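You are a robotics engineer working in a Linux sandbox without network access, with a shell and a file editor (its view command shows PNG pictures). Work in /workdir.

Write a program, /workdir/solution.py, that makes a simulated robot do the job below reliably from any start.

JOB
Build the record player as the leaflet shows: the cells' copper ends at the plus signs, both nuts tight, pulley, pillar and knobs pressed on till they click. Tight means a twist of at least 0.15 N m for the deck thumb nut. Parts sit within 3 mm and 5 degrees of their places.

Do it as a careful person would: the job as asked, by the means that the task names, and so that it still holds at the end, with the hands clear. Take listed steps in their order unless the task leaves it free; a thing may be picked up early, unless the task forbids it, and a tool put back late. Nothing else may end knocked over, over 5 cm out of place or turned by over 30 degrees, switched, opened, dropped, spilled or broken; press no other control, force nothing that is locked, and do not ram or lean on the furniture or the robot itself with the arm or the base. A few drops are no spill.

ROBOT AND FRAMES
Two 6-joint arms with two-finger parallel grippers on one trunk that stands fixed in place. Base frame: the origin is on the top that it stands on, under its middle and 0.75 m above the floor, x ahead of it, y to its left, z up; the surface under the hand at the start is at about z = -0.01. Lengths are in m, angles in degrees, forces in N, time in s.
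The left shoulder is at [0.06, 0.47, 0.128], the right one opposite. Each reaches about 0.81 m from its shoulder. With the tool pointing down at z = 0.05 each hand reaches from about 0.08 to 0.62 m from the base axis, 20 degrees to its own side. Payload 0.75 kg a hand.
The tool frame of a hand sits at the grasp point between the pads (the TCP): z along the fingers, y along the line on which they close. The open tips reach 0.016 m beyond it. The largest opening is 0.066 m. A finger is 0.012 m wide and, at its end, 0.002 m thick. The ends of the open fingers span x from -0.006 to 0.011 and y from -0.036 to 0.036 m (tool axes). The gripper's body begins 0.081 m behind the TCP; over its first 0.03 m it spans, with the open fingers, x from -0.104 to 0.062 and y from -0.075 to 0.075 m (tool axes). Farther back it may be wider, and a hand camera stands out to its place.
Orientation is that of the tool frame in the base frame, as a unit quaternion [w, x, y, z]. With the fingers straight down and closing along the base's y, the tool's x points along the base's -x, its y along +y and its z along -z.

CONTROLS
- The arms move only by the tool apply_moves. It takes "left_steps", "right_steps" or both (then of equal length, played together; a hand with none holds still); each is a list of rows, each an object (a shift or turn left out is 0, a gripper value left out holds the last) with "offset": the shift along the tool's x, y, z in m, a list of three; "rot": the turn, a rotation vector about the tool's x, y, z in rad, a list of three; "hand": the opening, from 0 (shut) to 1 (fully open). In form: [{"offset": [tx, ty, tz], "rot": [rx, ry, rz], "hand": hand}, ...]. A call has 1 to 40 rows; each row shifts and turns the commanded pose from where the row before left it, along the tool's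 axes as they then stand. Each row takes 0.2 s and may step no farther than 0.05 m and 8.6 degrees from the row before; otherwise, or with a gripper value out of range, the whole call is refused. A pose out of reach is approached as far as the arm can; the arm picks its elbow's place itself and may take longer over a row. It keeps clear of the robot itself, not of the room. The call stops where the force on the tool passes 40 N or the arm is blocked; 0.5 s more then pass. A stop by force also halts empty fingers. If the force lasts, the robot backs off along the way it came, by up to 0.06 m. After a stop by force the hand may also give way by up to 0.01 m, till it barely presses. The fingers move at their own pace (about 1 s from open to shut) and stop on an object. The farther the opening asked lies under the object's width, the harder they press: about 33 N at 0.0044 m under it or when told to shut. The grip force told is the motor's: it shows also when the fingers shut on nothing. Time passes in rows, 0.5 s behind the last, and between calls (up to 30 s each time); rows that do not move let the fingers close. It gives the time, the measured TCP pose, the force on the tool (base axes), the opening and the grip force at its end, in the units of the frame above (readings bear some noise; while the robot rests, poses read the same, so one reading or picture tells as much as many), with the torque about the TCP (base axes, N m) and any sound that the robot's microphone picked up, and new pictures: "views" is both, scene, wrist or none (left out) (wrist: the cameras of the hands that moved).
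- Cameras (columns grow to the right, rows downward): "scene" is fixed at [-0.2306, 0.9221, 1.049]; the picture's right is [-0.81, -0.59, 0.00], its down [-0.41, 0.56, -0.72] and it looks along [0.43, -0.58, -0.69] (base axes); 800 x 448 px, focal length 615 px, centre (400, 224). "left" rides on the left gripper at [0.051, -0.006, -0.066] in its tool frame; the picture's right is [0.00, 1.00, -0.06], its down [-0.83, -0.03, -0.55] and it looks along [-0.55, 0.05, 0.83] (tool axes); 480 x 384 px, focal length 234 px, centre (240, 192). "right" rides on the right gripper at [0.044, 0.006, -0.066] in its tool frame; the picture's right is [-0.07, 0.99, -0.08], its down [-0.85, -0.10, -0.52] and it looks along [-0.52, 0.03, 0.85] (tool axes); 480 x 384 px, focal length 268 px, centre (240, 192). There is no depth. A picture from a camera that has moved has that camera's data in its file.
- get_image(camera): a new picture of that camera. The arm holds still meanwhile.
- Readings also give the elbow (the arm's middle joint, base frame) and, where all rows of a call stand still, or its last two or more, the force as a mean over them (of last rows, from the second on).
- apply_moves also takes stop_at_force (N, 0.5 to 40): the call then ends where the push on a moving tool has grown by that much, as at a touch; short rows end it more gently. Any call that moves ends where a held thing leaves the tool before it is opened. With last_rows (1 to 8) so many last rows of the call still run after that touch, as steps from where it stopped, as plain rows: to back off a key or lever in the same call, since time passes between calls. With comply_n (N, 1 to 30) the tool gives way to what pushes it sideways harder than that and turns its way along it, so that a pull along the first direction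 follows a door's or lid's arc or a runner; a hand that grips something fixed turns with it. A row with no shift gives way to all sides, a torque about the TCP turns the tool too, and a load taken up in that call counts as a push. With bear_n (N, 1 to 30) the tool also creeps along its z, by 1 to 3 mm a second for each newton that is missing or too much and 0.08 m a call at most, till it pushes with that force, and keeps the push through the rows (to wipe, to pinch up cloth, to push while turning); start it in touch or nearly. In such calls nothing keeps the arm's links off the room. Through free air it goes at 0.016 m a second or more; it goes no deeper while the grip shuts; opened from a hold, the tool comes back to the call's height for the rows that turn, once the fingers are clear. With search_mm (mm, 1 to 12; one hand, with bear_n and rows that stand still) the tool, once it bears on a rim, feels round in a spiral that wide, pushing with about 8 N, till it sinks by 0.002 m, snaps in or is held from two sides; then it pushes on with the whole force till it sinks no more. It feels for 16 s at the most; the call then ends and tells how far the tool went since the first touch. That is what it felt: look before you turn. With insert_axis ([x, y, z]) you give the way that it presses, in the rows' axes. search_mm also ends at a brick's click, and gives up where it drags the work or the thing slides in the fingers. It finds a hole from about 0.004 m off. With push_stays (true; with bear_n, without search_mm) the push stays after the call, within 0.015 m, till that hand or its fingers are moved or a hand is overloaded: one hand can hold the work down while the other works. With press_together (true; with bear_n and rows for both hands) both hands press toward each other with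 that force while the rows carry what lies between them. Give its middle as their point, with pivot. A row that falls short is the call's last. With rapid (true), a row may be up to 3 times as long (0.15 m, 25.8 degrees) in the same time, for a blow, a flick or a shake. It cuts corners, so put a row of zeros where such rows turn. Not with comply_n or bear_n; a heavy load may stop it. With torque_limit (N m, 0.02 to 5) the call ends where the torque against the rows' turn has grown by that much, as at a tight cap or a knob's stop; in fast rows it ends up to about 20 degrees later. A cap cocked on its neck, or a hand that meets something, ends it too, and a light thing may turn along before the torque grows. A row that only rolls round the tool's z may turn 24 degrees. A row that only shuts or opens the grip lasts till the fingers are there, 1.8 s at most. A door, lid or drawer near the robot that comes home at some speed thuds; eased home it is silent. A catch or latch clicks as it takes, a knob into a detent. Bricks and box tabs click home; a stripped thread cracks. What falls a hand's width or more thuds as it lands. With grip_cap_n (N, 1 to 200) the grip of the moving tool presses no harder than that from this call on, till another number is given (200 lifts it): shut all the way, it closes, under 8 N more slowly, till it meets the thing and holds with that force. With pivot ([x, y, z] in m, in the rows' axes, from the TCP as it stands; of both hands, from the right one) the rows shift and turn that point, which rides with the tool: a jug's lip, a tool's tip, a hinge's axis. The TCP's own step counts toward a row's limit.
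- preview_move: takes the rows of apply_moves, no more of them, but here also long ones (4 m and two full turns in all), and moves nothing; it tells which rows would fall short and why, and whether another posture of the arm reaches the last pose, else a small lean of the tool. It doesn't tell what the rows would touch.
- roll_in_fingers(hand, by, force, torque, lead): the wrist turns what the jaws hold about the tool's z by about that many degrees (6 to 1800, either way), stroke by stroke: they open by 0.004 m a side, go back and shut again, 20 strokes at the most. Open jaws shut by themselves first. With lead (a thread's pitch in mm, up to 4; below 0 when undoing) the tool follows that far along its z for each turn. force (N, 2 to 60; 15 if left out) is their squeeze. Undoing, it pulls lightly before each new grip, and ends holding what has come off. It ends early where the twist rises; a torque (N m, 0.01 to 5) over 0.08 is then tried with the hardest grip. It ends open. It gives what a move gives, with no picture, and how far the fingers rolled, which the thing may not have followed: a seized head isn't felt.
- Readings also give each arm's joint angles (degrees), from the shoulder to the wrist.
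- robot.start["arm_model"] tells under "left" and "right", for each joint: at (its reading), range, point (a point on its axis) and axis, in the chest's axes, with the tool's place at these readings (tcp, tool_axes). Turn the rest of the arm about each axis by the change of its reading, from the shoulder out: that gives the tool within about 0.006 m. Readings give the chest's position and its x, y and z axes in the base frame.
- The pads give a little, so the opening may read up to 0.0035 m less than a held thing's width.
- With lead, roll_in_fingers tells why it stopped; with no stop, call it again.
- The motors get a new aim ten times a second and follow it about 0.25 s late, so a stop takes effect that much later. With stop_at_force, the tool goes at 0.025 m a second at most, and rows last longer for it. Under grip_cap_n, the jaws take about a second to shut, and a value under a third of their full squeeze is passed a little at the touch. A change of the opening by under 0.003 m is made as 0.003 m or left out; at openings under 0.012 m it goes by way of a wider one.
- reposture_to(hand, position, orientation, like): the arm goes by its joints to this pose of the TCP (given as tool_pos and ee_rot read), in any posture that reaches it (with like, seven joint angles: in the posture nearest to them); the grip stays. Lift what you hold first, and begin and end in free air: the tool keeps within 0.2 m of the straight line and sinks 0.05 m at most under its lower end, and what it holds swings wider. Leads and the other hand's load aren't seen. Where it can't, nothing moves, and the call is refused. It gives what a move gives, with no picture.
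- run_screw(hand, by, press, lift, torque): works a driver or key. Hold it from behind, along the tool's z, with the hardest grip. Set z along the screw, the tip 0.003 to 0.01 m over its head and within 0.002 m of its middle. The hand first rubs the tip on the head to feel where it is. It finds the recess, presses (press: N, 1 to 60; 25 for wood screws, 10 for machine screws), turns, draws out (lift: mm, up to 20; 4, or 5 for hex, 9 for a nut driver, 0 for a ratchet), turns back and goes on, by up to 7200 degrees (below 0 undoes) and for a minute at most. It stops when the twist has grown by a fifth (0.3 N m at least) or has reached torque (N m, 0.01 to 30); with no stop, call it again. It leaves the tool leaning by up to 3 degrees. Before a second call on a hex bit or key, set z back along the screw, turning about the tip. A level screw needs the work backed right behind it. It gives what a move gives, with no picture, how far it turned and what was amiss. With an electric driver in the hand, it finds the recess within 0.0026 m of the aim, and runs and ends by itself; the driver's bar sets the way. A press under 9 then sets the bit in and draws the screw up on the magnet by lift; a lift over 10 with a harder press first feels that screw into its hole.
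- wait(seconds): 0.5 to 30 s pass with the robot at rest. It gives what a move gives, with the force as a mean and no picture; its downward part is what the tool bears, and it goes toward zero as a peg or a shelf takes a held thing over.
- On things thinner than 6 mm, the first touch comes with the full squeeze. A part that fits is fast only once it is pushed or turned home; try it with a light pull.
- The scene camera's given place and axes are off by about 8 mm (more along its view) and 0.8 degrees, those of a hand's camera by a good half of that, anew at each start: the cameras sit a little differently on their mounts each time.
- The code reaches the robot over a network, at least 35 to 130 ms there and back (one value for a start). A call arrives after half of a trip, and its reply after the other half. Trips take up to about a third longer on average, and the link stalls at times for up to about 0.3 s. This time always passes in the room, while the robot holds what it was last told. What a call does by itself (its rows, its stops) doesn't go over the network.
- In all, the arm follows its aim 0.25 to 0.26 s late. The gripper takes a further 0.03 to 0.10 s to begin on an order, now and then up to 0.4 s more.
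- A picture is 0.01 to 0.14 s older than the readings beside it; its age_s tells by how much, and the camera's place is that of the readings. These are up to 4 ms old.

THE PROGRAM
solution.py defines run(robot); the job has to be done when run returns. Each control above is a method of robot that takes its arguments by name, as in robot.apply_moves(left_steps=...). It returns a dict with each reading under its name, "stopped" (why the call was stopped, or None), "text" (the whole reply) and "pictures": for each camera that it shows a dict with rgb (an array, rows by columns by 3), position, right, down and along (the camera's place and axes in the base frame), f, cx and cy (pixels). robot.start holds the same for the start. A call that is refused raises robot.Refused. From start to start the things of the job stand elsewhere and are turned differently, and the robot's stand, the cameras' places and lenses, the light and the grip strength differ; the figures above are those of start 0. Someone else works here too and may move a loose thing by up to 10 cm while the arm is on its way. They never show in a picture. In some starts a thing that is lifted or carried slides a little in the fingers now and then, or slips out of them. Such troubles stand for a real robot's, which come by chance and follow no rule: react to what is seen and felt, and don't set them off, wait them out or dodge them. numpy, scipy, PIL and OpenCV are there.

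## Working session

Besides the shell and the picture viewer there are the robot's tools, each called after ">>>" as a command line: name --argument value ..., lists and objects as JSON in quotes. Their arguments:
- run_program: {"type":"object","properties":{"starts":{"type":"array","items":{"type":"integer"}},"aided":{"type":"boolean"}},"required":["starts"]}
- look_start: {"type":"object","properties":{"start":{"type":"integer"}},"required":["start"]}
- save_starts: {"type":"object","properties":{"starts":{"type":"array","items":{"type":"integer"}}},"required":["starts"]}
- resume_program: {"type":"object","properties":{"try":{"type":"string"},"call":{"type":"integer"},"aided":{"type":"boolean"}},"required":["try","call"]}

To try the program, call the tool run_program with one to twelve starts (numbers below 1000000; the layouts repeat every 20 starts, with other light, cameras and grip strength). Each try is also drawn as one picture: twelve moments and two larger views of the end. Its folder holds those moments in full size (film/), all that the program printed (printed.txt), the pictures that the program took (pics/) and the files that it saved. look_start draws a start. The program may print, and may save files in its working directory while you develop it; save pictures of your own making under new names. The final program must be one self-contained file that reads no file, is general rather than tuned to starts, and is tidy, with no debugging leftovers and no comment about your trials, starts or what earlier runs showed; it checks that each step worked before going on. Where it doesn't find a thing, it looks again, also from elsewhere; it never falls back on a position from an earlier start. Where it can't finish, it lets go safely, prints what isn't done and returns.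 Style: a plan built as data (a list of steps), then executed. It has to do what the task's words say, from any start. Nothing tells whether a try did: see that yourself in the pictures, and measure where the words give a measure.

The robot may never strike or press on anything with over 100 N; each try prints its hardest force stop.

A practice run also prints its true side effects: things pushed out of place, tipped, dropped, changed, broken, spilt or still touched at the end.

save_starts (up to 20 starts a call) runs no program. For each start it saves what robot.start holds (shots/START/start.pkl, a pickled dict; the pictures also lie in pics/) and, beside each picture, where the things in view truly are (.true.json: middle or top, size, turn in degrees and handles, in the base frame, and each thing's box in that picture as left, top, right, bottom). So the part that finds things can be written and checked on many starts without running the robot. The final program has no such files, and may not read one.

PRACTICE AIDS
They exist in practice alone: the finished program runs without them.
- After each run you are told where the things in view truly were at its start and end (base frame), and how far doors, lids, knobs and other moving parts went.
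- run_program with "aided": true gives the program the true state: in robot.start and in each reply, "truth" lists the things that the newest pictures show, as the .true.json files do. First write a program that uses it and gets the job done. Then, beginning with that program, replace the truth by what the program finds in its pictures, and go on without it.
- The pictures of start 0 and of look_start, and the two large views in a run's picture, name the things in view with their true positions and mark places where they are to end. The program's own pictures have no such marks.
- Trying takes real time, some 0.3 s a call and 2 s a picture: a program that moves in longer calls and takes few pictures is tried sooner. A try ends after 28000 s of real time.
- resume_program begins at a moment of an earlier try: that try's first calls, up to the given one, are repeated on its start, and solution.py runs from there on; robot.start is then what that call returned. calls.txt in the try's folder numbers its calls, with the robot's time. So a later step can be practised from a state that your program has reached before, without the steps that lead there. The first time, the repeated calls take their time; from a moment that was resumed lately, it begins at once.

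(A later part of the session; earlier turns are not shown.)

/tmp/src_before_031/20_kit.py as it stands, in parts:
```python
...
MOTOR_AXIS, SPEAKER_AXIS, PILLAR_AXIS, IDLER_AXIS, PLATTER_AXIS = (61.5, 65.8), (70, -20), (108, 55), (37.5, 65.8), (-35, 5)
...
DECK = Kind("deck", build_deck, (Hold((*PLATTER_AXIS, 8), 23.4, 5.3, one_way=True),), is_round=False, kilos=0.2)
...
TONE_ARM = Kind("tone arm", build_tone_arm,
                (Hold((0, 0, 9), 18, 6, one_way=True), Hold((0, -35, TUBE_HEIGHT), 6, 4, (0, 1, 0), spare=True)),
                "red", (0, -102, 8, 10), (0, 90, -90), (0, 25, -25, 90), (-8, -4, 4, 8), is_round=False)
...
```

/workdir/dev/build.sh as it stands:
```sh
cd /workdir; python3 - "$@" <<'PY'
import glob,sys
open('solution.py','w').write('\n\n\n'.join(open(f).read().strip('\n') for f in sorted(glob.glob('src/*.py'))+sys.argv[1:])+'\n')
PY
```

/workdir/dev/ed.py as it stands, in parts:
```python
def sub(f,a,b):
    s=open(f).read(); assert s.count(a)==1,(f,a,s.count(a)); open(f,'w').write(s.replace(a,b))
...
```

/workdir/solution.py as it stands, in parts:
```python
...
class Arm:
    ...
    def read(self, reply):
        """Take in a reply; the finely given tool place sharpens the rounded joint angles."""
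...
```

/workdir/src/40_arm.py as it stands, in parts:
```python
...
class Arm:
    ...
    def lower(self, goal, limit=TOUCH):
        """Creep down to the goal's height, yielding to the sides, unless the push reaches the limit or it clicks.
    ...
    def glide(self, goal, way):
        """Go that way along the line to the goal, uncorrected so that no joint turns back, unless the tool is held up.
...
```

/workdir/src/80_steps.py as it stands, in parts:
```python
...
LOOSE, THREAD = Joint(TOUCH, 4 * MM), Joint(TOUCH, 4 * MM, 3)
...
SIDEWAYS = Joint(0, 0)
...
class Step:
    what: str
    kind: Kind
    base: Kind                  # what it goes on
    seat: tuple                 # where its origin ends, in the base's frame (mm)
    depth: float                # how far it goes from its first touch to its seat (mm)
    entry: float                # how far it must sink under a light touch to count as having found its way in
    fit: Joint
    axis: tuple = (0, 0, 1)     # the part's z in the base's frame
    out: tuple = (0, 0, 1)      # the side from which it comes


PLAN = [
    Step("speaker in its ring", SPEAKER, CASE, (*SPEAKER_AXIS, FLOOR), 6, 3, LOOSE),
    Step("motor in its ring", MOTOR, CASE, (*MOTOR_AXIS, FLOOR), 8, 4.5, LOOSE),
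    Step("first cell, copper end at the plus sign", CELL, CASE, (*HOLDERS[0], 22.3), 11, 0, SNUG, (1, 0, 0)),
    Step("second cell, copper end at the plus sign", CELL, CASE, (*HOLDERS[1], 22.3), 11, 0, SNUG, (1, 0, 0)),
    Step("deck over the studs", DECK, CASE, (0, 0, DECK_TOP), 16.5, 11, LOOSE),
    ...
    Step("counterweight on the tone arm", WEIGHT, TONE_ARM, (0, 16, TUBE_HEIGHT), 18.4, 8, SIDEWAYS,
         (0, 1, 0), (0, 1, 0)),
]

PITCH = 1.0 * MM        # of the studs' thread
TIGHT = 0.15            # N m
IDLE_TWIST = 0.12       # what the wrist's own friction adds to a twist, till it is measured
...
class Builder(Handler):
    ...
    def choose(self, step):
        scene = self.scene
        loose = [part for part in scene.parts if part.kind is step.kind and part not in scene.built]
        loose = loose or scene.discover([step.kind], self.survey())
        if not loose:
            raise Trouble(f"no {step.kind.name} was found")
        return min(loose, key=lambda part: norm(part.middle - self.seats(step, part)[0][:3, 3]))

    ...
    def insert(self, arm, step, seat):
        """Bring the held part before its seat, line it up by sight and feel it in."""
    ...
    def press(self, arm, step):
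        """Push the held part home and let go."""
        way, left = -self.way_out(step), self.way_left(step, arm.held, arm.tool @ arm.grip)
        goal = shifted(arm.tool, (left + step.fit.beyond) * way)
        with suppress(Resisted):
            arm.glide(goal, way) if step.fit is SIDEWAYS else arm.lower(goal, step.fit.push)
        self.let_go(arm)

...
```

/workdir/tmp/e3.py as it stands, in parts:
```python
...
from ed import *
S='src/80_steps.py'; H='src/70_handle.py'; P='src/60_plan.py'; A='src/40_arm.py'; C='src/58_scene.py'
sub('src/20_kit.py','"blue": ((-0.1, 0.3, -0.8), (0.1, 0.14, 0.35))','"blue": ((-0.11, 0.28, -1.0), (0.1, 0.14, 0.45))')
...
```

```bash
cd /workdir && cat src/60_plan.py src/58_scene.py
```

```text
# ---------------------------------------------------------------------------
# Planning grips, viewpoints and ways
# ---------------------------------------------------------------------------

PITCHES = np.radians(np.add.outer((-180, -90, 0, 90), (-37, -29, -21, -14, -8, -4, 0, 4, 8, 14, 21, 29, 37, 45))).ravel()
SPINS = np.radians(np.arange(0, 360, 10))
PLAY = 10 * MM          # how much wider than a part the fingers open
HOVER = 25 * MM
REGRIP_COST = 4.0


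def hand_spheres(arm, opening):
    """Spheres that cover the hand with a margin: centre in the tool frame, and radius."""
    rows = [(0, 0, -125, 42), (0, 0, -165, 42), (0, 0, -200, 48), (45, 0, -100, 25), (-50, 0, -112, 28)]
    rows += [(x, y, -122, 33) for x in (-65, -86) for y in (-12, 12)]
    rows += [(x, y, -93, 20) for x in (-13, 18) for y in range(-64, 65, 16)]
    rows += [(*apply(arm.mount, -8 * MM * EZ) / MM, 25)]
    for side, back in itertools.product((1, -1), (88, 74, 58, 44, 33, 24, 16, 10, 5, 0.6)):
        radius = min(0.9 + 0.307 * back, 20) / 2
        for x in np.linspace(-1.5 - 0.17 * back + radius, 8.8 + 0.28 * back - radius, 3):
            rows.append((x, side * (opening / 2 / MM + radius), FINGERTIP / MM - back, radius + 0.6 + 0.06 * back))
    return np.array(rows) * MM


def foot_gap(arm, joints, opening):
    """How far the fingers stay outside the zone round the arm's foot that the robot keeps them out of."""
    tools = arm.chain.tool(joints)
    fingers = np.array([(0, side * (opening / 2 + 4 * MM), -19 * MM) for side in (1, -1)])
    fingers = fingers @ np.swapaxes(tools[..., :3, :3], -1, -2) + tools[..., None, :3, 3]
    beside, above = norm((fingers - arm.chain.shoulder)[..., :2]) - 0.093, fingers[..., 2] - 0.088
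    return np.hypot(np.maximum(beside, 0), np.maximum(above, 0)).min(-1) - 0.038


def strain(arm, tools, opening):
    """How awkward each tool pose is for the arm, or how like one that has just failed; infinite out of reach."""
    joints = arm.joints_for(tools)
    gap = foot_gap(arm, joints, opening) / MM
    elbow, twist, bend, roll = np.moveaxis(np.degrees(joints), -1, 0)[2:]
    excess = ((56 - elbow) / 12, (42 - elbow) / 4, (elbow - 140) / 15, abs(twist) / 70, (40 - bend) / 15,
              (abs(roll) - 90) / 90, (18 + 2 * arm.refusals - gap) / 4)
    cost = sum(np.maximum(term, 0) ** 2 for term in excess)
    cost += sum(1.5 * np.exp(-(norm(joints - failed) / (30 * DEG)) ** 2) for failed in arm.setbacks)
    span, body = ((tools[..., :3, 3] - back * tools[..., :3, 2] - arm.chain.shoulder)[..., :2]
                  for back in (WRIST_TO_TCP, 0.095))
    to_trunk = -arm.chain.shoulder[:2]
    past_trunk = norm(span * np.clip(span @ to_trunk / dot(span, span), 0, 1)[..., None] - to_trunk) > 0.09
    past_shoulder = abs(norm(body) - 0.128 * np.exp(1j * np.maximum(144 - abs(roll), 0) * DEG)) > 0.082
    return np.where(arm.reaches(tools) & past_trunk & past_shoulder & (gap > -8), cost, np.inf)


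def grips_on(part):
    """Tool poses in the part's frame, by hold, pitch about the closing line and spin about the hold's axis."""
    grips = np.zeros((len(part.kind.holds), len(PITCHES), len(SPINS), 4, 4)) + np.eye(4)
    slant = abs(wrap(4 * PITCHES)) / 4
    for tools, hold in zip(grips, part.kind.holds):
        tools[..., :3, :3] = swing(EZ, hold.axis) @ leaning(SPINS, PITCHES[:, None])
        bites = (hold.bite * part.shape.unit - PAD_HALF * np.sin(slant)) / np.cos(slant)
        tools[..., :3, 3] = (np.multiply(hold.middle, part.shape.unit) - PAD_MIDDLE * tools[..., :3, 0]
                             - (FINGERTIP - bites)[:, None, None] * tools[..., :3, 2])
    return grips


def tool_costs(scene, arm, tools, opening, things, leave, easy_lean=25 * DEG):
    """The cost of each tool pose among these things; the arm must also reach it shifted by `leave`."""
    lean, roll = angle(tools[..., :3, 2], -EZ), np.arcsin(np.clip(tools[..., 2, 1], -1, 1))
    costs = (strain(arm, tools, opening) + strain(arm, tools + pose(leave) - np.eye(4), opening)) / 2
    costs += np.where(lean < 58 * DEG, (lean / easy_lean) ** 2 + (roll / (15 * DEG)) ** 2, np.inf)
    possible, spheres = np.isfinite(costs), hand_spheres(arm, opening)
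    gaps = scene.clearance(tools[possible], spheres, things)
    tight = np.maximum(1 - gaps / (0.6 * MM + 0.5 * spheres[:, 3]), 0).max(1)
    costs[possible] += np.where((gaps > -1.2 * MM - 0.2 * spheres[:, 3]).all(1), 3 * tight ** 3, np.inf)
    return costs


def grip_costs(scene, arm, part, where, leave=0.02 * EZ, easy_lean=25 * DEG):
    """The cost of each grip on the part at this pose."""
    things = scene.all_but(part) + [Thing(part.kind, part.shape, where)]
    tools = where @ grips_on(part)
    costs = np.full(tools.shape[:3], np.inf)
    for rank, hold in enumerate(part.kind.holds):
        spins = hold.one_way * abs(np.cos(SPINS)) < (0.1 if hold.spare else 0.8)
        costs[rank][:, spins] = (
            tool_costs(scene, arm, tools[rank][:, spins], hold.width * scene.unit + PLAY, things, leave, easy_lean)
            + 30 * hold.one_way * np.cos(SPINS[spins]) ** 2 + 3 * rank + 5 * hold.spare)
    return costs


def cheapest(costs, complaint):
    if not np.isfinite(np.min(costs)):
        raise Trouble(complaint)
    return np.unravel_index(np.argmin(costs), np.shape(costs))


def cheapest_grip(arms, part, costs):
    """The arm, the hold and the grip that cost least."""
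    index = cheapest(costs, f"no hand can take the {part.kind.name} as needed")
    return arms[index[0]], part.kind.holds[index[1]], grips_on(part)[index[1:]]


def free_places(scene, part, count=3):
    """Bare, level places between the arms where the part may be set down."""
    radius = norm(part.shape.edges[:, :3] - part.shape.middle).max()
    ground = scene.ground(GRID)
    points, size = GRID + ground[..., None] * EZ, 2 * int((0.8 * radius + 6 * MM) / GRID_STEP) + 1
    room = np.min([thing.distance(points + 0.03 * EZ) for thing in scene.fixtures + scene.parts if thing is not part], 0)
    uneven = ndimage.maximum_filter(ground, size) - ndimage.minimum_filter(ground, size)
    cost = (norm(GRID - (0.26, 0, 0)) / 0.15 + 4 * ndimage.maximum_filter(scene.clutter, size) + uneven / (2 * MM)
            + ndimage.maximum_filter(np.maximum(0.029 - room, 0), size + 4) / (4 * MM))
    inside_case = abs(ground - scene.case.pose[2, 3] - FLOOR * scene.unit) < 1e-6
    return [points[cell] for cell in peaks(np.exp(-cost) * ~inside_case, 0.06, count)]


def resting_poses(scene, part):
    """Poses in which the part may wait for a new grip."""
    poses = []
    for place, tilt in itertools.product(free_places(scene, part), part.kind.rests):
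        for yaw in SPINS[:1] if part.kind.is_round and not tilt else SPINS[::4]:
            rotation = about(2, yaw) @ about(1, tilt * DEG)
            poses.append(resting(part.shape, rotation, place - rotation @ part.shape.middle * (1, 1, 0)))
    return poses


def is_askew(part, where):
    """Whether a part at this pose is too slanted to go straight to its seat."""
    return part.kind is not CELL and abs(wrap(4 * angle(where[:3, 2], EZ))) / 4 > 7 * DEG


def route(scene, arms, part, seat_costs):
    """The next leg of the part's cheapest way to its seat: arm, hold, grip and the pose to rest at (None for the seat).

    `seat_costs` holds the cost of each grip at the seat, for each arm.
    """
    def any_spin(costs):
        all_round = np.array([part.kind.is_round and not hold.one_way for hold in part.kind.holds])
        return np.where(all_round[:, None, None], costs.min(-1, keepdims=True), costs)

    here = np.array([grip_costs(scene, arm, part, part.pose) for arm in arms])
    options = [(here + any_spin(seat_costs) + 20 * is_askew(part, part.pose), None)]
    if options[0][0].min() > REGRIP_COST + 1:
        poses = resting_poses(scene, part)
        regrips = REGRIP_COST * np.array([1 + is_askew(part, where) for where in poses])
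        there = any_spin(np.array([[grip_costs(scene, arm, part, where) for arm in arms] for where in poses]))
        flat = there.reshape(len(poses), -1)
        onward = (flat + any_spin(seat_costs).ravel()).min(1) + regrips
        onward = np.minimum(onward, [((flat + costs).min(1) + onward).min() for costs in flat] + regrips)
        options += [(here + costs + rest, where) for costs, rest, where in zip(there, onward, poses)]
    costs, where = min(options, key=lambda option: option[0].min())
    return *cheapest_grip(arms, part, costs), where


def viewpoints(scene, arm, points, standoff, count):
    """Tool poses whose camera sees the points from different sides."""
    point = points.mean(0)
    rotations = leaning(SPINS[::2], np.radians([-30, -15, 0, 15, 30, 45])[:, None]).reshape(-1, 3, 3)
    tools = np.array([pose(point - rotation @ (PAD_MIDDLE, 0, standoff), rotation) for rotation in rotations])
    eyes = (tools @ arm.mount)[:, :3, 3]
    cost = strain(arm, tools, FULL_OPENING) + (angle(tools[:, :3, 2], -EZ) / (40 * DEG)) ** 2
    cost[scene.clearance(tools, hand_spheres(arm, FULL_OPENING), scene.parts).min(1) < 8 * MM] = np.inf
    cost += [5 * scene.case.hides([point], eye)[0] for eye in eyes]
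    cost -= [8 * scene.outlooks[arm].shows(apply(inverse(tool), points)).mean() for tool in tools]
    chosen, joints = [], arm.joints
    while len(chosen) < count and np.isfinite(cost).any():
        best = np.argmin(cost + 0.25 * abs(arm.joints_for(tools) - joints)[:, 5])
        chosen.append((cost[best], tools[best]))
        cost = cost + 4 * np.exp(-(angle(eyes - point, eyes[best] - point) / (28 * DEG)) ** 2)
        joints = arm.joints_for(tools[best])
    return chosen


def nearest_reach(arm, tool, reach=LONGEST_REACH):
    """Joint angles for the tool pose, drawn in toward the shoulder as far as the reach needs."""
    wrist = apply(tool, -WRIST_TO_TCP * EZ) - arm.chain.shoulder
    excess = norm(wrist[:2]) - np.sqrt(max(reach ** 2 - wrist[2] ** 2, 0.2 ** 2))
    return np.clip(arm.joints_for(shifted(tool, -max(excess, 0) * unit(wrist * (1, 1, 0)))), JOINT_LOW, JOINT_HIGH)


def climb(arm, joints, height, reach):
    """Stations from these joint angles up to a height, away from the arm's foot, and there drawn in to a reach."""
    tool = arm.tool_at(joints)
    rise, outward = max(height - tool[2, 3], 0), unit((tool[:3, 3] - arm.chain.shoulder) * (1, 1, 0))
    crowded = max(0.025 - foot_gap(arm, joints, FULL_OPENING), 0)
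    tools = [shifted(tool, step * EZ + np.clip(step - 0.015, 0, crowded) * outward)
             for step in np.linspace(0, rise, 2 + int(rise / 0.015))]
    return [nearest_reach(arm, tool) for tool in tools] + [nearest_reach(arm, tools[-1], reach)]


def way_to(scene, arm, goal):
    """Stations that take the hand and its load up, across and down to these joint angles."""
    spheres = hand_spheres(arm, FULL_OPENING)
    if arm.held:
        points = apply(arm.grip, arm.held.shape.edges[::4, :3])
        spheres = np.vstack([spheres, np.c_[points, np.zeros(len(points))]])
    lowest, options = min(arm.tool[2, 3], arm.tool_at(goal)[2, 3]), []
    for rise, reach in itertools.product((0, 0.025, 0.05, 0.075, 0.1, 0.13, 0.17), (LONGEST_REACH, 0.52, 0.44)):
        up, down = climb(arm, arm.joints, lowest + rise, reach), climb(arm, goal, lowest + rise, reach)[::-1]
        across = up[-2:] + down[:2]
        path = np.vstack([np.linspace(a, b, n) for a, b, n in zip(across, across[1:], (6, 40, 6))])
        gap = min(scene.clearance(arm.tool_at(path), spheres, scene.all_but(arm.held)).min(),
                  foot_gap(arm, path, FULL_OPENING).min())
        options.append((gap - 0.02 * rise, up + down))
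        if gap > 18 * MM:
            break
    gap, stations = max(options, key=lambda option: option[0])
    if gap < -4 * MM:
        raise Trouble(f"the {arm.name} hand has no free way")
    return stations
# ---------------------------------------------------------------------------
# The scene: what is known of the workplace
# ---------------------------------------------------------------------------

CROSS = np.c_[SQUARE, np.zeros(4)]
LEAST_SCORE = 0.27
OUTLINES = {CASE: (137, 97, RIM), DECK: (140, 100, 0), BOARD: (*BOARD_HALF, 0)}     # half sizes and height


def find_plate(kind, views, height, scales):
    """The case, deck or board by its outline, which lies at this height; and its scale."""
    *half, top = OUTLINES[kind]
    found = []
    for (outline, scale), yaw in itertools.product(rectangles(views, height, half, scales, 2), (0, np.pi)):
        where = outline @ pose(-top * scale * MM * EZ, turn(yaw * EZ))
        near = nearest_views(views, apply(where, kind.build(Shape(scale)).edges[::10, :3]), 12)
        for reaches in ((10, 6), (5, 3), (3, 2)):
            fit = fit_shape(kind.build(Shape(scale)), near, where, trusting(where, 0.01, (0.01, 0.01, 0.05)), reaches,
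                            slack=0.5 * MM)
            where, scale = fit.pose, scale * (1 + np.clip(fit.stretch, -0.03, 0.03) * (len(scales) > 1))
        found.append((fit.support, where, scale))
    support, where, scale = max(found, key=lambda option: option[0])
    if support < 0.33:
        raise Trouble(f"the {kind.name} was not found")
    return Thing(kind, kind.build(Shape(scale)), where), scale


def find_leaflet(points, case):
    """The leaflet's easel as a box behind the plane that holds most of the points above the case's height."""
    points = points[(points[:, 2] > case.pose[2, 3] + 0.07) & (norm(points - case.middle) < 0.5)]
    if len(points) < 50:
        raise Trouble("the leaflet was not found")
    a, b, c = points[np.random.default_rng(0).integers(len(points), size=(3, 400))]
    normals = unit(np.cross(b - a, c - a))
    on_plane = (abs(points @ normals.T - dot(normals, a)) < 4 * MM) & (norm(normals) > 0.5)
    points = points[on_plane[:, on_plane.sum(0).argmax()]]
    normal = np.linalg.svd(points - points.mean(0), full_matrices=False)[2][2]
    normal *= np.sign(normal @ (case.middle - points[0]))
    across = unit(np.cross(EZ, normal))
    where = pose(points.mean(0), np.transpose([across, np.cross(normal, across), normal]))
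    low, high = np.percentile(apply(inverse(where), points)[:, 0] / MM, (1, 99)) + (-40, 40)
    return Thing(None, Shape().solid(((low + high) / 2, 50, -100), ((high - low) / 2, 300, 100)), where)


def robot_body(arms):
    shape = Shape().solid((0, 0, 50), (52, 52, 60), is_round=True).solid((-15, 0, 400), (40, 40, 400), is_round=True)
    for x, y, _ in (arm.chain.shoulder / MM for arm in arms):
        shape.solid((x - 45, y, -10), (155, 109, 10)).solid((x - 125, y, 0), (60, 55, 60))
        shape.solid((x, y, 0), (105, 105, 11), is_round=True).solid((x, y, 120), (68, 68, 120), is_round=True)
    return Thing(None, shape, np.eye(4))


class Scene:
    """Built from a survey of the workplace, which also calibrates the arms."""

    def __init__(self, arms, views):
        calibration = Calibration(arms, views)
        calibration.on_features()
        self.case, scale = find_plate(CASE, views, 0.05, (0.92, 0.96, 1.0, 1.04))
        foot = self.case.pose[2, 3]
        self.deck = find_plate(DECK, views, foot + 12 * MM, (scale,))[0]
        self.board = find_plate(BOARD, views, foot, (scale,))[0]
        plates = self.case, self.deck, self.board
        for reach in (5, 3, 2, 2):
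            scale *= 1 + calibration.on_things(plates, reach)
            for plate in plates:
                plate.shape = plate.kind.build(Shape(scale))
        self.unit = scale * MM
        self.shapes = {kind: kind.build(Shape(scale, max(2.0, kind.mark[3] / 20))) for kind in KINDS}
        self.table = self.board.pose[2, 3] - BOARD_THICKNESS * self.unit
        self.fixtures = [self.board, find_leaflet(calibration.points(), self.case), robot_body(arms)]
        self.parts, self.built = [self.case, self.deck], [self.case]
        points = (GRID + self.ground(GRID)[..., None] * EZ)[::3, ::3].reshape(-1, 3)
        self.palette = Palette(views, points[abs(points[:, 2] - self.board.pose[2, 3]) < MM], points)
        self.outlooks = {view.arm: view.seen_from(view.tool) for view in views}
        self.clutter = abs(level_edges(views, self.ground(GRID)))

    @property
    def plate(self):
        """What shows best where the player stands."""
        return self.deck if self.deck in self.built else self.case

    def move(self, thing, where):
        """Give a thing a new pose; all that is built goes with its plate."""
        change = where @ np.linalg.inv(thing.pose)
        for part in self.built if thing is self.plate else [thing]:
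            part.pose = change @ part.pose

    def ground(self, points):
        """The height of what lies under these points."""
        height = np.full(np.shape(points)[:-1], self.table)
        for thing, half, top in ((self.board, BOARD_HALF, 0), (self.case, (132, 92), FLOOR), (self.deck, (140, 100), 0)):
            inside = (abs(apply(inverse(thing.pose), points)[..., :2]) < np.multiply(half, self.unit)).all(-1)
            height = np.where(inside, np.maximum(height, thing.pose[2, 3] + top * self.unit), height)
        return height

    def floors(self, place, others):
        """The heights at which a part may rest at this place: on the ground, or on one of the large things."""
        floors = self.ground(place + CROSS * 8 * MM)
        below = place - np.outer(np.arange(0, 50, 2), MM * EZ)
        raised = any(other.kind in (CASE, DECK, PLATTER) and other.distance(below).min() < 0 for other in others)
        return np.r_[floors, floors.max() + raised * np.array([5, 10, 15]) * self.unit]

    def all_but(self, part):
        return [other for other in self.parts if other is not part]

    def around(self, point, *apart_from):
        """The things that may hide something at this point."""
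        return [part for part in self.parts if part not in apart_from and part.distance(point[None])[0] < 0.05]

    def candidates(self, kind, views, allowed, count):
        """Scored poses at which the views may show a part of this kind."""
        found = []
        views[0].arm.keep_link()
        for place in likely_places(kind, self.unit / MM, views, self.palette, self.ground(GRID), allowed, count):
            others = self.around(place)
            clear = [view for view in views if not any(other.hides([place], view.pose[:3, 3])[0] for other in others)]
            near = nearest_views(clear, place + CROSS * kind.mark[3] * MM, 5)
            if near:
                floors = self.floors(place, others)
                found.append(recognise(kind, self.shapes[kind], near, self.palette, place, floors, others))
        return found

    def discover(self, wanted, views, near=(0, 0, 0), within=np.inf):
        """Add to the parts those of the wanted kinds that the views show; returns them."""
        points = GRID + (self.ground(GRID)[..., None] + 10 * MM) * EZ
        allowed = norm((GRID - near)[..., :2]) < within
        for thing in self.fixtures + self.parts:
            allowed &= thing.kind is PLATTER or thing.distance(points) > 0
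        options = [(score, Thing(kind, self.shapes[kind], where)) for kind in dict.fromkeys(wanted) for score, where in
                   self.candidates(kind, views, allowed, 3 + 2 * sum(other.paint == kind.paint for other in wanted))]
        wanted, found = list(wanted), []
        for score, thing in sorted(options, key=lambda option: -option[0]):
            skin = apply(thing.pose, thing.shape.skin[:, :3])
            apart = all(np.mean(part.distance(skin) < -1.5 * MM) < 0.08 and part.distance(thing.middle[None])[0] > 0
                        for part in self.parts if {part.kind, thing.kind} != {PILLAR, STAND})
            if score > LEAST_SCORE and thing.kind in wanted and apart:
                wanted.remove(thing.kind)
                found.append(thing)
                self.parts.append(thing)
        return found

    def measure(self, part, views, expected=()):
        """Refine the pose of a part from close views; tells whether it is still there."""
        others = self.around(part.middle, part)
        if part.kind in OUTLINES:
            spin = np.radians([0.02, 0.02, 2] if part in self.built else 1.5)
            starts = [part.pose, *expected] + [shifted(part.pose, shift) for shift in 10 * MM * CROSS]
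            fit = max((fit_shape(part.shape, views, where, trusting(where, 3 * MM, spin), (12, 8, 5, 3, 2), others,
                                 0.5 * MM) for where in starts), key=lambda fit: fit.support)
            score, where = 0.65 * fit.support, fit.pose
        else:
            mark = apply(part.pose, np.multiply(part.kind.mark[:3], self.unit))
            score, where = recognise(part.kind, part.shape, views, self.palette, mark, self.floors(mark, others),
                                     others, [part.pose, *expected])
            if part.kind is KNOB:
                where = bore_at_foot(part.shape, views, where)
        if score > LEAST_SCORE:
            self.move(part, where)
        return score > LEAST_SCORE

    def sight(self, thing, views):
        """Correct the pose of something built, as one hand sees it from close by; tells whether it shows."""
        arm, (height, tilt) = views[0].arm, (1.5, 0.02) if thing is self.plate else (0.2, 0.2)
        others = [other for other in self.around(arm.tool[:3, 3] - 0.03 * EZ) + self.built
                  if other not in (thing, arm.held)]
        if arm.held:
            others.append(Thing(None, arm.held.shape, views[0].tool @ arm.grip))
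        trust = trusting(thing.pose, np.multiply((1.5, 1.5, height), MM), np.radians([tilt, tilt, 0.3]))
        fit = fit_shape(thing.shape, views, thing.pose, trust, (7, 5, 3, 2), set(others), 0.3 * MM * (len(views) > 1))
        if fit.support > 0.25:
            self.move(thing, fit.pose)
        return fit.support > 0.25

    def find_again(self, part, views, near=(0, 0, 0), within=np.inf):
        """Give a part that has moved its new pose; tells whether the views show it."""
        known = self.parts
        self.parts = [other for other in known if other is not part]
        try:
            if part.kind in OUTLINES:
                height = part.pose[2, 3] + OUTLINES[part.kind][2] * self.unit
                found = find_plate(part.kind, views, height, (self.unit / MM,))[:1]
            else:
                found = self.discover([part.kind], views, near, within)
        except Trouble:
            found = []
        self.parts = known
        if found:
            self.move(part, found[0].pose)
        return bool(found)

    def clearance(self, tools, spheres, things):
        """The least gap between spheres that ride with each tool pose and the fixtures or these things."""
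        centres = spheres[:, :3] @ np.swapaxes(tools[:, :3, :3], 1, 2) + tools[:, None, :3, 3]
        gap = centres[..., 2] - self.table
        for thing in self.fixtures + things:
            gap = np.minimum(gap, thing.distance(centres))
        return gap - spheres[:, 3]
```

```bash
cd /workdir && sed -n 1,30p src/00_head.py && cat dev/ed.py && python3 - <<'E'
import sys; sys.path.insert(0,'dev')
from ed import *
f='src/80_steps.py'
sub(f,'''            arm.glide(goal, way) if step.fit is SIDEWAYS else arm.lower(goal, step.fit.push)
''','''            if step.fit is SIDEWAYS:
                arm.glide(goal, way)
            else:
                arm.lower(goal, step.fit.push)
''')
sub(f,'''    out: tuple = (0, 0, 1)      # the side from which it comes
''','''    out: tuple = (0, 0, 1)      # the side from which it comes
    again: bool = False         # whether the part was home before, and may have been disturbed since
''')
sub(f,'''         (0, 1, 0), (0, 1, 0)),
]
''','''         (0, 1, 0), (0, 1, 0)),
    Step("tone arm still in its rest", TONE_ARM, DECK, (*PILLAR_AXIS, 16.2), 14, 4.5, LOOSE,
         (0, -0.02, 1), again=True),
]
''')
sub(f,'''        scene = self.scene
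        loose = [part for part in scene.parts if part.kind is step.kind''','''        scene = self.scene
        if step.again:
            scene.built = [part for part in scene.built if part.kind is not step.kind]
        loose = [part for part in scene.parts if part.kind is step.kind''')
E
cat dev/log.py | head -150; cat full.py
```

```text
"""Build the record player kit with two soft arms and their hand cameras."""
import copy
import itertools
from contextlib import suppress
from dataclasses import dataclass
from functools import lru_cache

import cv2
import numpy as np
from scipy import ndimage
from scipy.linalg import block_diag
from scipy.spatial.transform import Rotation

MM = 0.001
DEG = np.pi / 180
EX, EY, EZ = np.eye(3)
HANDS = ("left", "right")


# ---------------------------------------------------------------------------
# Poses (4 x 4 matrices) and twists (shift, then rotation vector)
# ---------------------------------------------------------------------------

def dot(a, b):
    return np.einsum("...i,...i->...", a, b)


def norm(v):
    return np.sqrt(dot(v, v))

def sub(f,a,b):
    s=open(f).read(); assert s.count(a)==1,(f,a,s.count(a)); open(f,'w').write(s.replace(a,b))
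def cut(f,a,b,new):
    s=open(f).read(); i=s.index(a); j=s.index(b,i) if b else len(s); open(f,'w').write(s[:i]+new+s[j:])
import sys
CTX=dict(ref=None,tag='',n=0,t=0,b=None,pic=-1)
def mm(v): return '['+' '.join('%.1f'%x for x in np.ravel(v)/MM)+']'
def nn(v): return '['+' '.join('%.1f'%x for x in np.ravel(v))+']'
class Tap:
    def __init__(s,r): s.r=r; s.start=r.start; s.Refused=r.Refused
    def __getattr__(s,k):
        def f(**a):
            CTX['n']+=1; rep=getattr(s.r,k)(**a); CTX['t']=rep.get('t',CTX['t'])
            if rep.get('truth'): CTX['truth']=rep['truth']
            if k!='get_image':
                odd=[l for l in rep['text'].splitlines() if not l.startswith(('left_','right_','left joints','right joints','chest','t:','truth','{','Moved','Done','moved'))and l.strip()]
                for l in odd:
                    key=''.join(c for c in l if not c.isdigit())
                    if 'heard' in l.lower() or 'click' in l or rep['stopped'] or key not in CTX: say('   TEXT',l.replace('; the commanded pose is now the measured one','')[:200]); CTX[key]=1
            return rep
        return f
def wrapm(cls,name,after=None,before=None):
    old=getattr(cls,name)
    def f(*a,**k):
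        s=None
        try: s=before(*a,**k) if before else None
        except Exception as e: say('HOOK',name,repr(e))
        r=old(*a,**k)
        try: after and after(s,r,*a,**k)
        except Exception as e: say('HOOK',name,repr(e))
        return r
    setattr(cls,name,f)
_fit=fit_shape
def fit_shape(*a,**k):
    CTX['fit']=r=_fit(*a,**k); CTX['best']=max(CTX.get('best',0),r.support); return r
_rec=recognise
def recognise(*a,**k):
    r=_rec(*a,**k); CTX['score']=r[0]; return r
def _pic(s,v,arm):
    b=CTX['b']; CTX['pic']+=1
    keep(CTX['tag'],v,joints=v.joints,held=arm.held and arm.held.kind.name,grip=arm.grip,truth=CTX.get('truth'),unit=b.scene and b.scene.unit,parts=b.scene and [(p.kind.name,p.pose) for p in b.scene.parts])
wrapm(Arm,'picture',_pic)
def _nudge(s,r,arm,aims,force=0):
    if CTX['ref'] is not None: say('      c',mm(arm.tool[:3,3]-CTX['ref'][:3,3]),('+' if np.ndim(aims)==1 else '')+'%.0f'%force,'%.0f'%arm.force[2])
wrapm(Arm,'nudge',_nudge)
def _b(self,arm,mouth,*a): CTX['ref']=mouth; CTX['pecks']=0
for _n in ('peck','run_up'): wrapm(Builder,_n,lambda s,r,*a:CTX.update(pecks=CTX.get('pecks',0)+1))
wrapm(Builder,'feel_in',lambda s,r,self,arm,mouth,*a:say('  IN' if r else '  NOT IN','pecks',CTX['pecks'],'at',mm(arm.tool[:3,3]-mouth[:3,3]),'lean %.0f'%(angle(mouth[:3,2],-EZ)/DEG)),_b)
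def _adv0(arm,*a):
    if CTX['ref'] is None: CTX['ref']=arm.tool
    return arm.tool,arm.clicks
def _adv1(s,r,arm,goal,limit=TOUCH,way=-EZ):
    if sys._getframe(2).f_code.co_name in ('press','tamp'): say('  bore',limit,'click' if arm.clicks>s[1] else '','went %.1f left %.1f F %.0f'%((arm.tool-s[0])[:3,3]@way/MM,r/MM,-arm.force@way))
wrapm(Arm,'lower',_adv1,_adv0)
wrapm(Handler,'travel',None,lambda *a,**k:CTX.update(ref=None))
wrapm(Scene,'measure',lambda s,r,self,part,*a:say('  measure',part.kind.name,'' if r else 'FAILED','%.2f'%(CTX['best'] if part.kind in OUTLINES else CTX['score']),'moved',mm(part.middle-s),'tilt %.0f'%(angle(part.pose[:3,2],EZ)/DEG),'pic',CTX['pic']),lambda self,part,*a:(CTX.update(best=0),part.middle)[1])
wrapm(Scene,'find_again',lambda s,r,self,part,*a:say('  find_again',part.kind.name,r,'moved',mm(part.middle-s),'pic',CTX['pic']),lambda self,part,*a:part.middle)
wrapm(Builder,'rise',lambda s,r,self,step,part:r is not None and (say('  rise %.1f'%(r/MM)),tell(self,part.kind.name)))
wrapm(Handler,'follow_up',lambda s,r,self,arm,part,*a:say('    follow',mm(part.middle-s),'%.2f'%CTX['fit'].support,'pic',CTX['pic']),lambda self,arm,part,*a:part.middle)
wrapm(Handler,'pick',lambda s,r,self,arm,part,hold,grip:say('  picked',arm.name,'lean %.0f'%(angle(arm.tool[:3,2],-EZ)/DEG),'off',mm((arm.grip@grip)[:3,3]),'w %.1f/%.1f %.0fN'%(arm.opening/MM,hold.width*self.scene.unit/MM,arm.squeeze)))
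wrapm(Handler,'put_down',None,lambda self,arm,where:say('  put down at',mm(where[:3,3]),'tilt %.0f'%(angle(where[:3,2],EZ)/DEG)))
wrapm(Handler,'check_grip',lambda s,r,self,arm,view:say('    grip moved',mm(apply(arm.grip,np.multiply(arm.hold.middle,self.scene.unit))-apply(s,np.multiply(arm.hold.middle,self.scene.unit))),nn(rotvec(arm.grip[:3,:3]@s[:3,:3].T)/DEG),'pic',CTX['pic']),lambda self,arm,view:arm.grip)
wrapm(Scene,'sight',lambda s,r,self,th,views:say('    sight',th.kind.name,'%.2f'%CTX['fit'].support,mm(apply(th.pose@inverse(s)-np.eye(4),views[0].tool[:3,3]))),lambda self,th,views:th.pose)
def _step(self,step):
    CTX['tag']=step.what; say('STEP',PLAN.index(step),step.what,'call',CTX['n'],'t',CTX['t'],'real %d'%(time.time()-CTX.setdefault('t0',time.time())))
    d=dump(self.scene,self.arms)
    if 'dumped' in CTX: del d['odds'],d['clutter']
    CTX['dumped']=1
    with open('states.pkl','ab') as f: pickle.dump(dict(d,step=PLAN.index(step),call=CTX['n']),f)
wrapm(Builder,'carry_out',None,_step)
_send2=Arm.send
def send(self,aims,*a,**k):
    try: _send2(self,aims,*a,**k)
    finally:
        if 'torque_limit' in k or CTX.get('tightening'): say('      n roll %.1f twist %.2f'%(self.joints[5]/DEG,self.twist),nn(self.force),'w%.1f %.0fN'%(self.opening/MM,self.squeeze),mm(apply(self.tool,BETWEEN_PADS)))
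Arm.send=send
wrapm(Builder,'tighten',lambda s,r,self,arm,nut,last,idle,*a:(say('  tighten %.2f idle %.2f'%(r,idle),'after %.0f deg'%((arm.joints[5]-s)/DEG),'x %.1f w %.1f'%((apply(inverse(arm.tool),nut.middle)[0]-PAD_MIDDLE)/MM,arm.opening/MM)),CTX.update(tightening=0)),lambda self,arm,*a:(CTX.update(tightening=1),arm.joints[5])[1])
wrapm(Handler,'__init__',None,lambda self,r:CTX.update(b=self))
def print(*a,file=None,_p=print):
    if file: _p(*a,file=file)
    else: say('>>',*a)
def which_start(robot):
    return next(n for n in range(20) if np.allclose(pickle.load(open(f'/workdir/shots/{n}/start.pkl','rb'))['left_tool_pos'],robot.start['left_tool_pos'],atol=3e-4))
def tell(b,name,arm=None):
    if arm: arm.picture()
    T=CTX.get('truth') or []; c=[t for t in T if 'case' in t['name']] or CTX.get('case'); CTX['case']=c
    for t in T:
        if t['name'].endswith({'knob':'cap','deck':'plate','idler':'wheel'}.get(name,name)) and c and norm(np.subtract(t['centre'],c[0]['centre']))<.16:
            M=inverse(pose(np.r_[c[0]['centre'][:2],c[0]['foot_top_z'][0]],turn(EZ*c[0]['yaw']*DEG)))
            say('  truth',name,nn(apply(M,t['centre'])/b.scene.unit),'tilt',t['tilt'],'yaw',t['yaw'],'case',c[0]['centre'][:2],c[0]['yaw'])
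_run=run
def run(robot):
    _run(Tap(robot)); say('END',CTX['n'],'t',CTX['t'],'cpu %d'%time.process_time())
```

```bash
cd /workdir && cat src/20_kit.py | sed -n 95,173p
```

```text
    bite: float                 # how far the fingertips reach beyond the middle
    axis: tuple = (0, 0, 1)
    one_way: bool = False       # the fingers close along the portion's x only
    spare: bool = False         # good only for taking the part out of a tight spot


def around_or_by_ends(low, high, width, bite):
    middle = (0, 0, (low + high) / 2)
    return (Hold(middle, width, bite), Hold(middle, high - low, 4, (1, 0, 0), one_way=True, spare=True),
            Hold(middle, width, bite - 4, spare=True))


@dataclass(frozen=True)
class Kind:
    name: str
    build: object
    holds: tuple = ()
    paint: str = None           # the colour that gives it away
    mark: tuple = None          # the middle and the radius of that colour
    tilts: tuple = (0,)         # the ways it may lie: turns about its y axis, in degrees
    rests: tuple = (0,)         # the tilts at which it may be set down
    nods: tuple = ()            # more ways it may lie: turns about its x axis
    is_round: bool = True       # the same all round its z axis
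    two_way: bool = False       # the same upside down
    rim: tuple = None           # the radius and the height of a circle that shows from above
    kilos: float = 0.0


BOARD = Kind("board", build_board)
CASE = Kind("case", build_case)
DECK = Kind("deck", build_deck, (Hold((*PLATTER_AXIS, 8), 23.4, 5.3, one_way=True),), is_round=False, kilos=0.2)
SPEAKER = Kind(
    "speaker",
    turned_from((0, 0, "steel"), (14, 0, "steel"), (14, 17, "steel"), (26, 17, "steel"), (26, 27, "steel"),
                (23, 27, "dark"), (23, 28, "dark"), (0, 28, None), rounding=1.0),
    (Hold((0, 0, 22), 52, 8),), "dark", (0, 0, 24, 20), (0, 25, 57, 180), (0, 57), rim=(25, 27), kilos=0.06)
MOTOR = Kind(
    "motor",
    turned_from((0, 0, "steel"), (14.8, 0, "steel"), (14.8, 11.2, "blue"), (14.8, 21, "steel"), (14.8, 30, "steel"),
                (5, 30, "steel"), (5, 44, "steel"), (2, 44, "steel"), (2, 53, "steel"), (0, 53, None), rounding=1.0),
    (Hold((0, 0, 21), 30, 7), Hold((0, 0, 21), 30, 3, spare=True)), "blue", (0, 0, 16, 24), (0, 25, 90), (0, 90),
    rim=(15, 30), kilos=0.06)
CELL = Kind(
    "cell",
    turned_from((0, -25, "teal"), (12.8, -25, "teal"), (12.8, 9.2, "copper"), (12.8, 24, "copper"), (0, 24, None),
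                rounding=1.2),
    around_or_by_ends(-25, 25, 26, 6), "teal", (0, 0, -8, 14), (70, 90, 110, 0, 180), (90,), kilos=0.06)
NUT = Kind("nut", ring(12.1, 12, 2.8, "brass"), around_or_by_ends(0, 12, 25, 3.5), "brass", (0, 0, 7, 12),
           (0, 28, 55, 90), (0, 25), two_way=True, rim=(12, 11))
PULLEY = Kind("pulley", ring(6.9, 12, 1.9, "brass"), around_or_by_ends(0, 12, 14, 3.5), "brass", (0, 0, 7, 7),
              (0, 40, 90), (0, 20, 90), two_way=True)
WEIGHT = Kind("counterweight", ring(8.85, 13.8, 3.05, "brass"), around_or_by_ends(0, 13.8, 18, 3.0), "brass",
              (0, 0, 7, 9), (0, 67, 90), (0, 90), two_way=True)
KNOB = Kind(
    "knob",
    turned_from((0, 0, None), (3, 0, "brown"), (10.8, 0, "brown"), (10.8, 16, "brown"), (0, 16, None), rounding=1.6),
    around_or_by_ends(0, 16, 22, 5.5), "brown", (0, 0, 9, 11), (0, 28, 55, 90, 180), (0, 90), rim=(10.5, 15))
IDLER = Kind(
    "idler",
    turned_from((0, 0, "red"), (15.9, 0, "red"), (15.9, 9, "red"), (11.2, 9, "steel"), (11.2, 9.8, "steel"),
                (2.7, 9.8, None), (0, 9.8, None), rounding=0.5),
    (Hold((0, 0, 5), 32, 2.5),), "red", (0, 0, 7, 20), (0, 25, 90, 180), (0, 90))
PILLAR = Kind(
    "pillar",
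    turned_from((0, 0, "steel"), (4.3, 0, "steel"), (4.3, 10, "dark"), (10.9, 10, "dark"), (10.9, 26, "dark"),
                (2.8, 26, "steel"), (2.8, 40, "steel"), (0, 40, None)),
    (Hold((0, 0, 18), 22, 5.3), Hold((0, 0, 18), 22, 2.2, spare=True)), "dark", (0, 0, 18, 11), (0, 75, 90, 105), (90,))
PLATTER = Kind(
    "platter",
    turned_from((0, 0, "steel"), (77.9, 0, "steel"), (77.9, 8.5, "steel"), (73.8, 8.5, "dark"), (73.8, 10, "dark"),
                (18.6, 10, "steel"), (18.6, 22, "steel"), (2.5, 22, "steel"), (2.5, 25, "steel"), (0, 25, None),
                rounding=1.2),
    (Hold((0, 0, 16), 38, 3.4),), "dark", (0, 0, 10, 75), (0, 8), rim=(76, 9), kilos=0.25)
TONE_ARM = Kind("tone arm", build_tone_arm,
                (Hold((0, 0, 9), 18, 6, one_way=True), Hold((0, -35, TUBE_HEIGHT), 6, 4, (0, 1, 0), spare=True)),
                "red", (0, -102, 8, 10), (0, 90, -90), (0, 25, -25, 90), (-8, -4, 4, 8), is_round=False)
STAND = Kind("pillar's stand", lambda shape: shape.block((-12, -12, 0), (12, 12, 12), "cream").circle((0, 0, 12), 5.5),
             (), "cream", (0, 0, 9, 13), is_round=False)
KINDS = (SPEAKER, MOTOR, CELL, NUT, PULLEY, WEIGHT, KNOB, IDLER, PILLAR, PLATTER, TONE_ARM, STAND)
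```

```bash
cd /workdir && python3 - <<'E'
import sys; sys.path.insert(0,'dev')
from ed import *
f='src/80_steps.py'
sub(f,'''    Step("tone arm still in its rest", TONE_ARM, DECK, (*PILLAR_AXIS, 16.2), 14, 4.5, LOOSE,
         (0, -0.02, 1), again=True),
]
''',''']
PLAN.append(replace(PLAN[-2], what="tone arm still in its rest", again=True))
''')
sub('src/00_head.py','from dataclasses import dataclass','from dataclasses import dataclass, replace')
E
(time timeout 550 python3 dev/t_mock.py 4) 2>&1 | tail -30
```

```text
speaker in its ring 1; motor in its ring 1; first cell, copper end at the plus sign 1; second cell, copper end at the plus sign 1; deck over the studs 1; first nut tight 2; pillar pressed in 1; pulley pressed on 1; first knob pressed on 1; second knob pressed on 1; idler on its pin 1; platter on its boss 1; tone arm on the pillar and in its rest 1; counterweight on the tone arm 1; tone arm still in its rest 0; 
real	0m17.190s
user	0m16.884s
sys	0m0.432s
```

```bash
cd /workdir && (time timeout 560 python3 dev/t_route.py 9 4 16) 2>&1 | tail -70
```

```text
9 28s spe:r21>21 cel:l8>8 cel:l10>0 dec:l4>4 nut:r0>0(r0) nut:r0>0l8>8(l4) pil:r4>4 kno:r21>21 idl:r4>4 pla:r14>14 ton:r4>5 cou:r0>1
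4 19s spe:r8>8 mot:r14>14 cel:l8>8 dec:l14>14 nut:r0>0(r0) nut:r0>0l8>8(l4) pil:r4>4 pul:r14>14 idl:r21>21 pla:r21>21 ton:r21>22 cou:r4>11
16 43s spe:r4>4 mot:r4>4 cel:l8>8 dec:l8>8 nut:r0>0(r0) nut:r0>0l8>8(l4) pil:r4>8r45>45 pul:r8>8 kno:r14>14r0>0 idl:r14>14 pla:r21>21 ton:r4>5 cou:r4>5

real	1m31.338s
user	1m31.138s
sys	0m0.359s
```

```bash
cd /workdir && cat dev/t_mock.py dev/t_route.py
```

```text
exec(open('/workdir/dev/core.py').read()); exec(open('/workdir/dev/harness.py').read())
def send(s,aims,opening=None,rest=0,**k):
    if len(aims): s.aim=np.array(aims[-1]); s.joints=s.aim+s.sag(s.aim)
    if opening is not None: s.opening=opening or 0.06
    s.torque=np.array([0,0,.5]) if len(aims)==1 and not k else s.torque
Arm.send=send; Arm.confirm_aim=lambda s:0; Arm.picture=lambda s:None; Arm.shut_on=lambda s,w:setattr(s,'opening',w) or True
Handler.follow_up=lambda *a:0; Handler.check_grip=lambda *a:0; Scene.sight=lambda *a,**k:True; Scene.measure=lambda *a:True
_t=Builder.tamp
def tamp(s,st,p): _t(s,st,p); return True
Builder.tamp=tamp
_p=Builder.press
def press(s,arm,st):
    p=arm.held; r=_p(s,arm,st); p.pose=shifted(s.seats(st,p)[0],(0 if st.fit is LOOSE else .005)*EZ); return r
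Builder.press=press
st=int(sys.argv[1]); b=Builder(FakeRobot(st)); b.scene=restore(b.arms,pickle.load(open(f'/workdir/tmp/scene{st}.pkl','rb')))
for s in PLAN[:6]+PLAN[7:]: t=time.time(); b.carry_out(s); print(s.what,'%.0f'%(time.time()-t),end='; ')
b.arms[0].pops.append(b.arms[1].tool[:3,3]); b.mend()
exec(open('/workdir/dev/core.py').read()); exec(open('/workdir/dev/harness.py').read())
class Dry(Builder):
    def pick(s,arm,part,hold,grip):
        arm.held,arm.grip,arm.opening=part,inverse(grip),hold.width*s.scene.unit-.0015; s.s+='%s%d'%(arm.name[0],angle((part.pose@grip)[:3,2],-EZ)/DEG+.5)
    def to(s,arm,w): s.s+='>%d'%(angle((w@inverse(arm.grip))[:3,2],-EZ)/DEG+.5); arm.held.pose=w; arm.held=None
    def put_down(s,arm,w): s.to(arm,s.best_turn(arm,[w],.012*EZ))
    def insert(s,arm,step,w): s.to(arm,w)
    def press(s,*a): s.ok=True
for st in map(int,sys.argv[1:]):
    rb=FakeRobot(st); b=Dry.__new__(Dry); b.arms=A=[Arm(rb,h) for h in HANDS]; sc=b.scene=restore(A,pickle.load(open(f'/workdir/tmp/scene{st}.pkl','rb'))); o=[]; t0=time.time()
    for step in PLAN:
        if not [p for p in sc.parts if p.kind is step.kind and p not in sc.built]: continue
        part=b.choose(step); b.s=''
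        try:
            for k in range(4):
                b.ok=False; b.bring(step,part)
                if b.ok: break
            if step.fit is THREAD: a,h,g=b.grip_in_place(part,4); b.s+='(%s%d)'%(a.name[0],angle((part.pose@g)[:3,2],-EZ)/DEG+.5)
        except Trouble as e: b.s+='!!'+str(e)+str(part.pose[:3,2:].T)
        for a in A: a.held=None
        part.pose=b.seats(step,part)[0]; sc.built.append(part)
        if b.s[1:]!='0>0': o.append(step.kind.name[:3]+':'+b.s)
    print(st,'%ds'%(time.time()-t0),*o)
```

```bash
cd /workdir && bash dev/build.sh dev/harness.py dev/log.py full.py && python3 -c "import ast;ast.parse(open('solution.py').read())" && rm -rf /tmp/src_run033 && cp -r src /tmp/src_run033 && df -h /workdir | tail -1 && du -sh runs
```

```text
/dev/vda        252G   11G   71G  13% /
8.4G	runs
```

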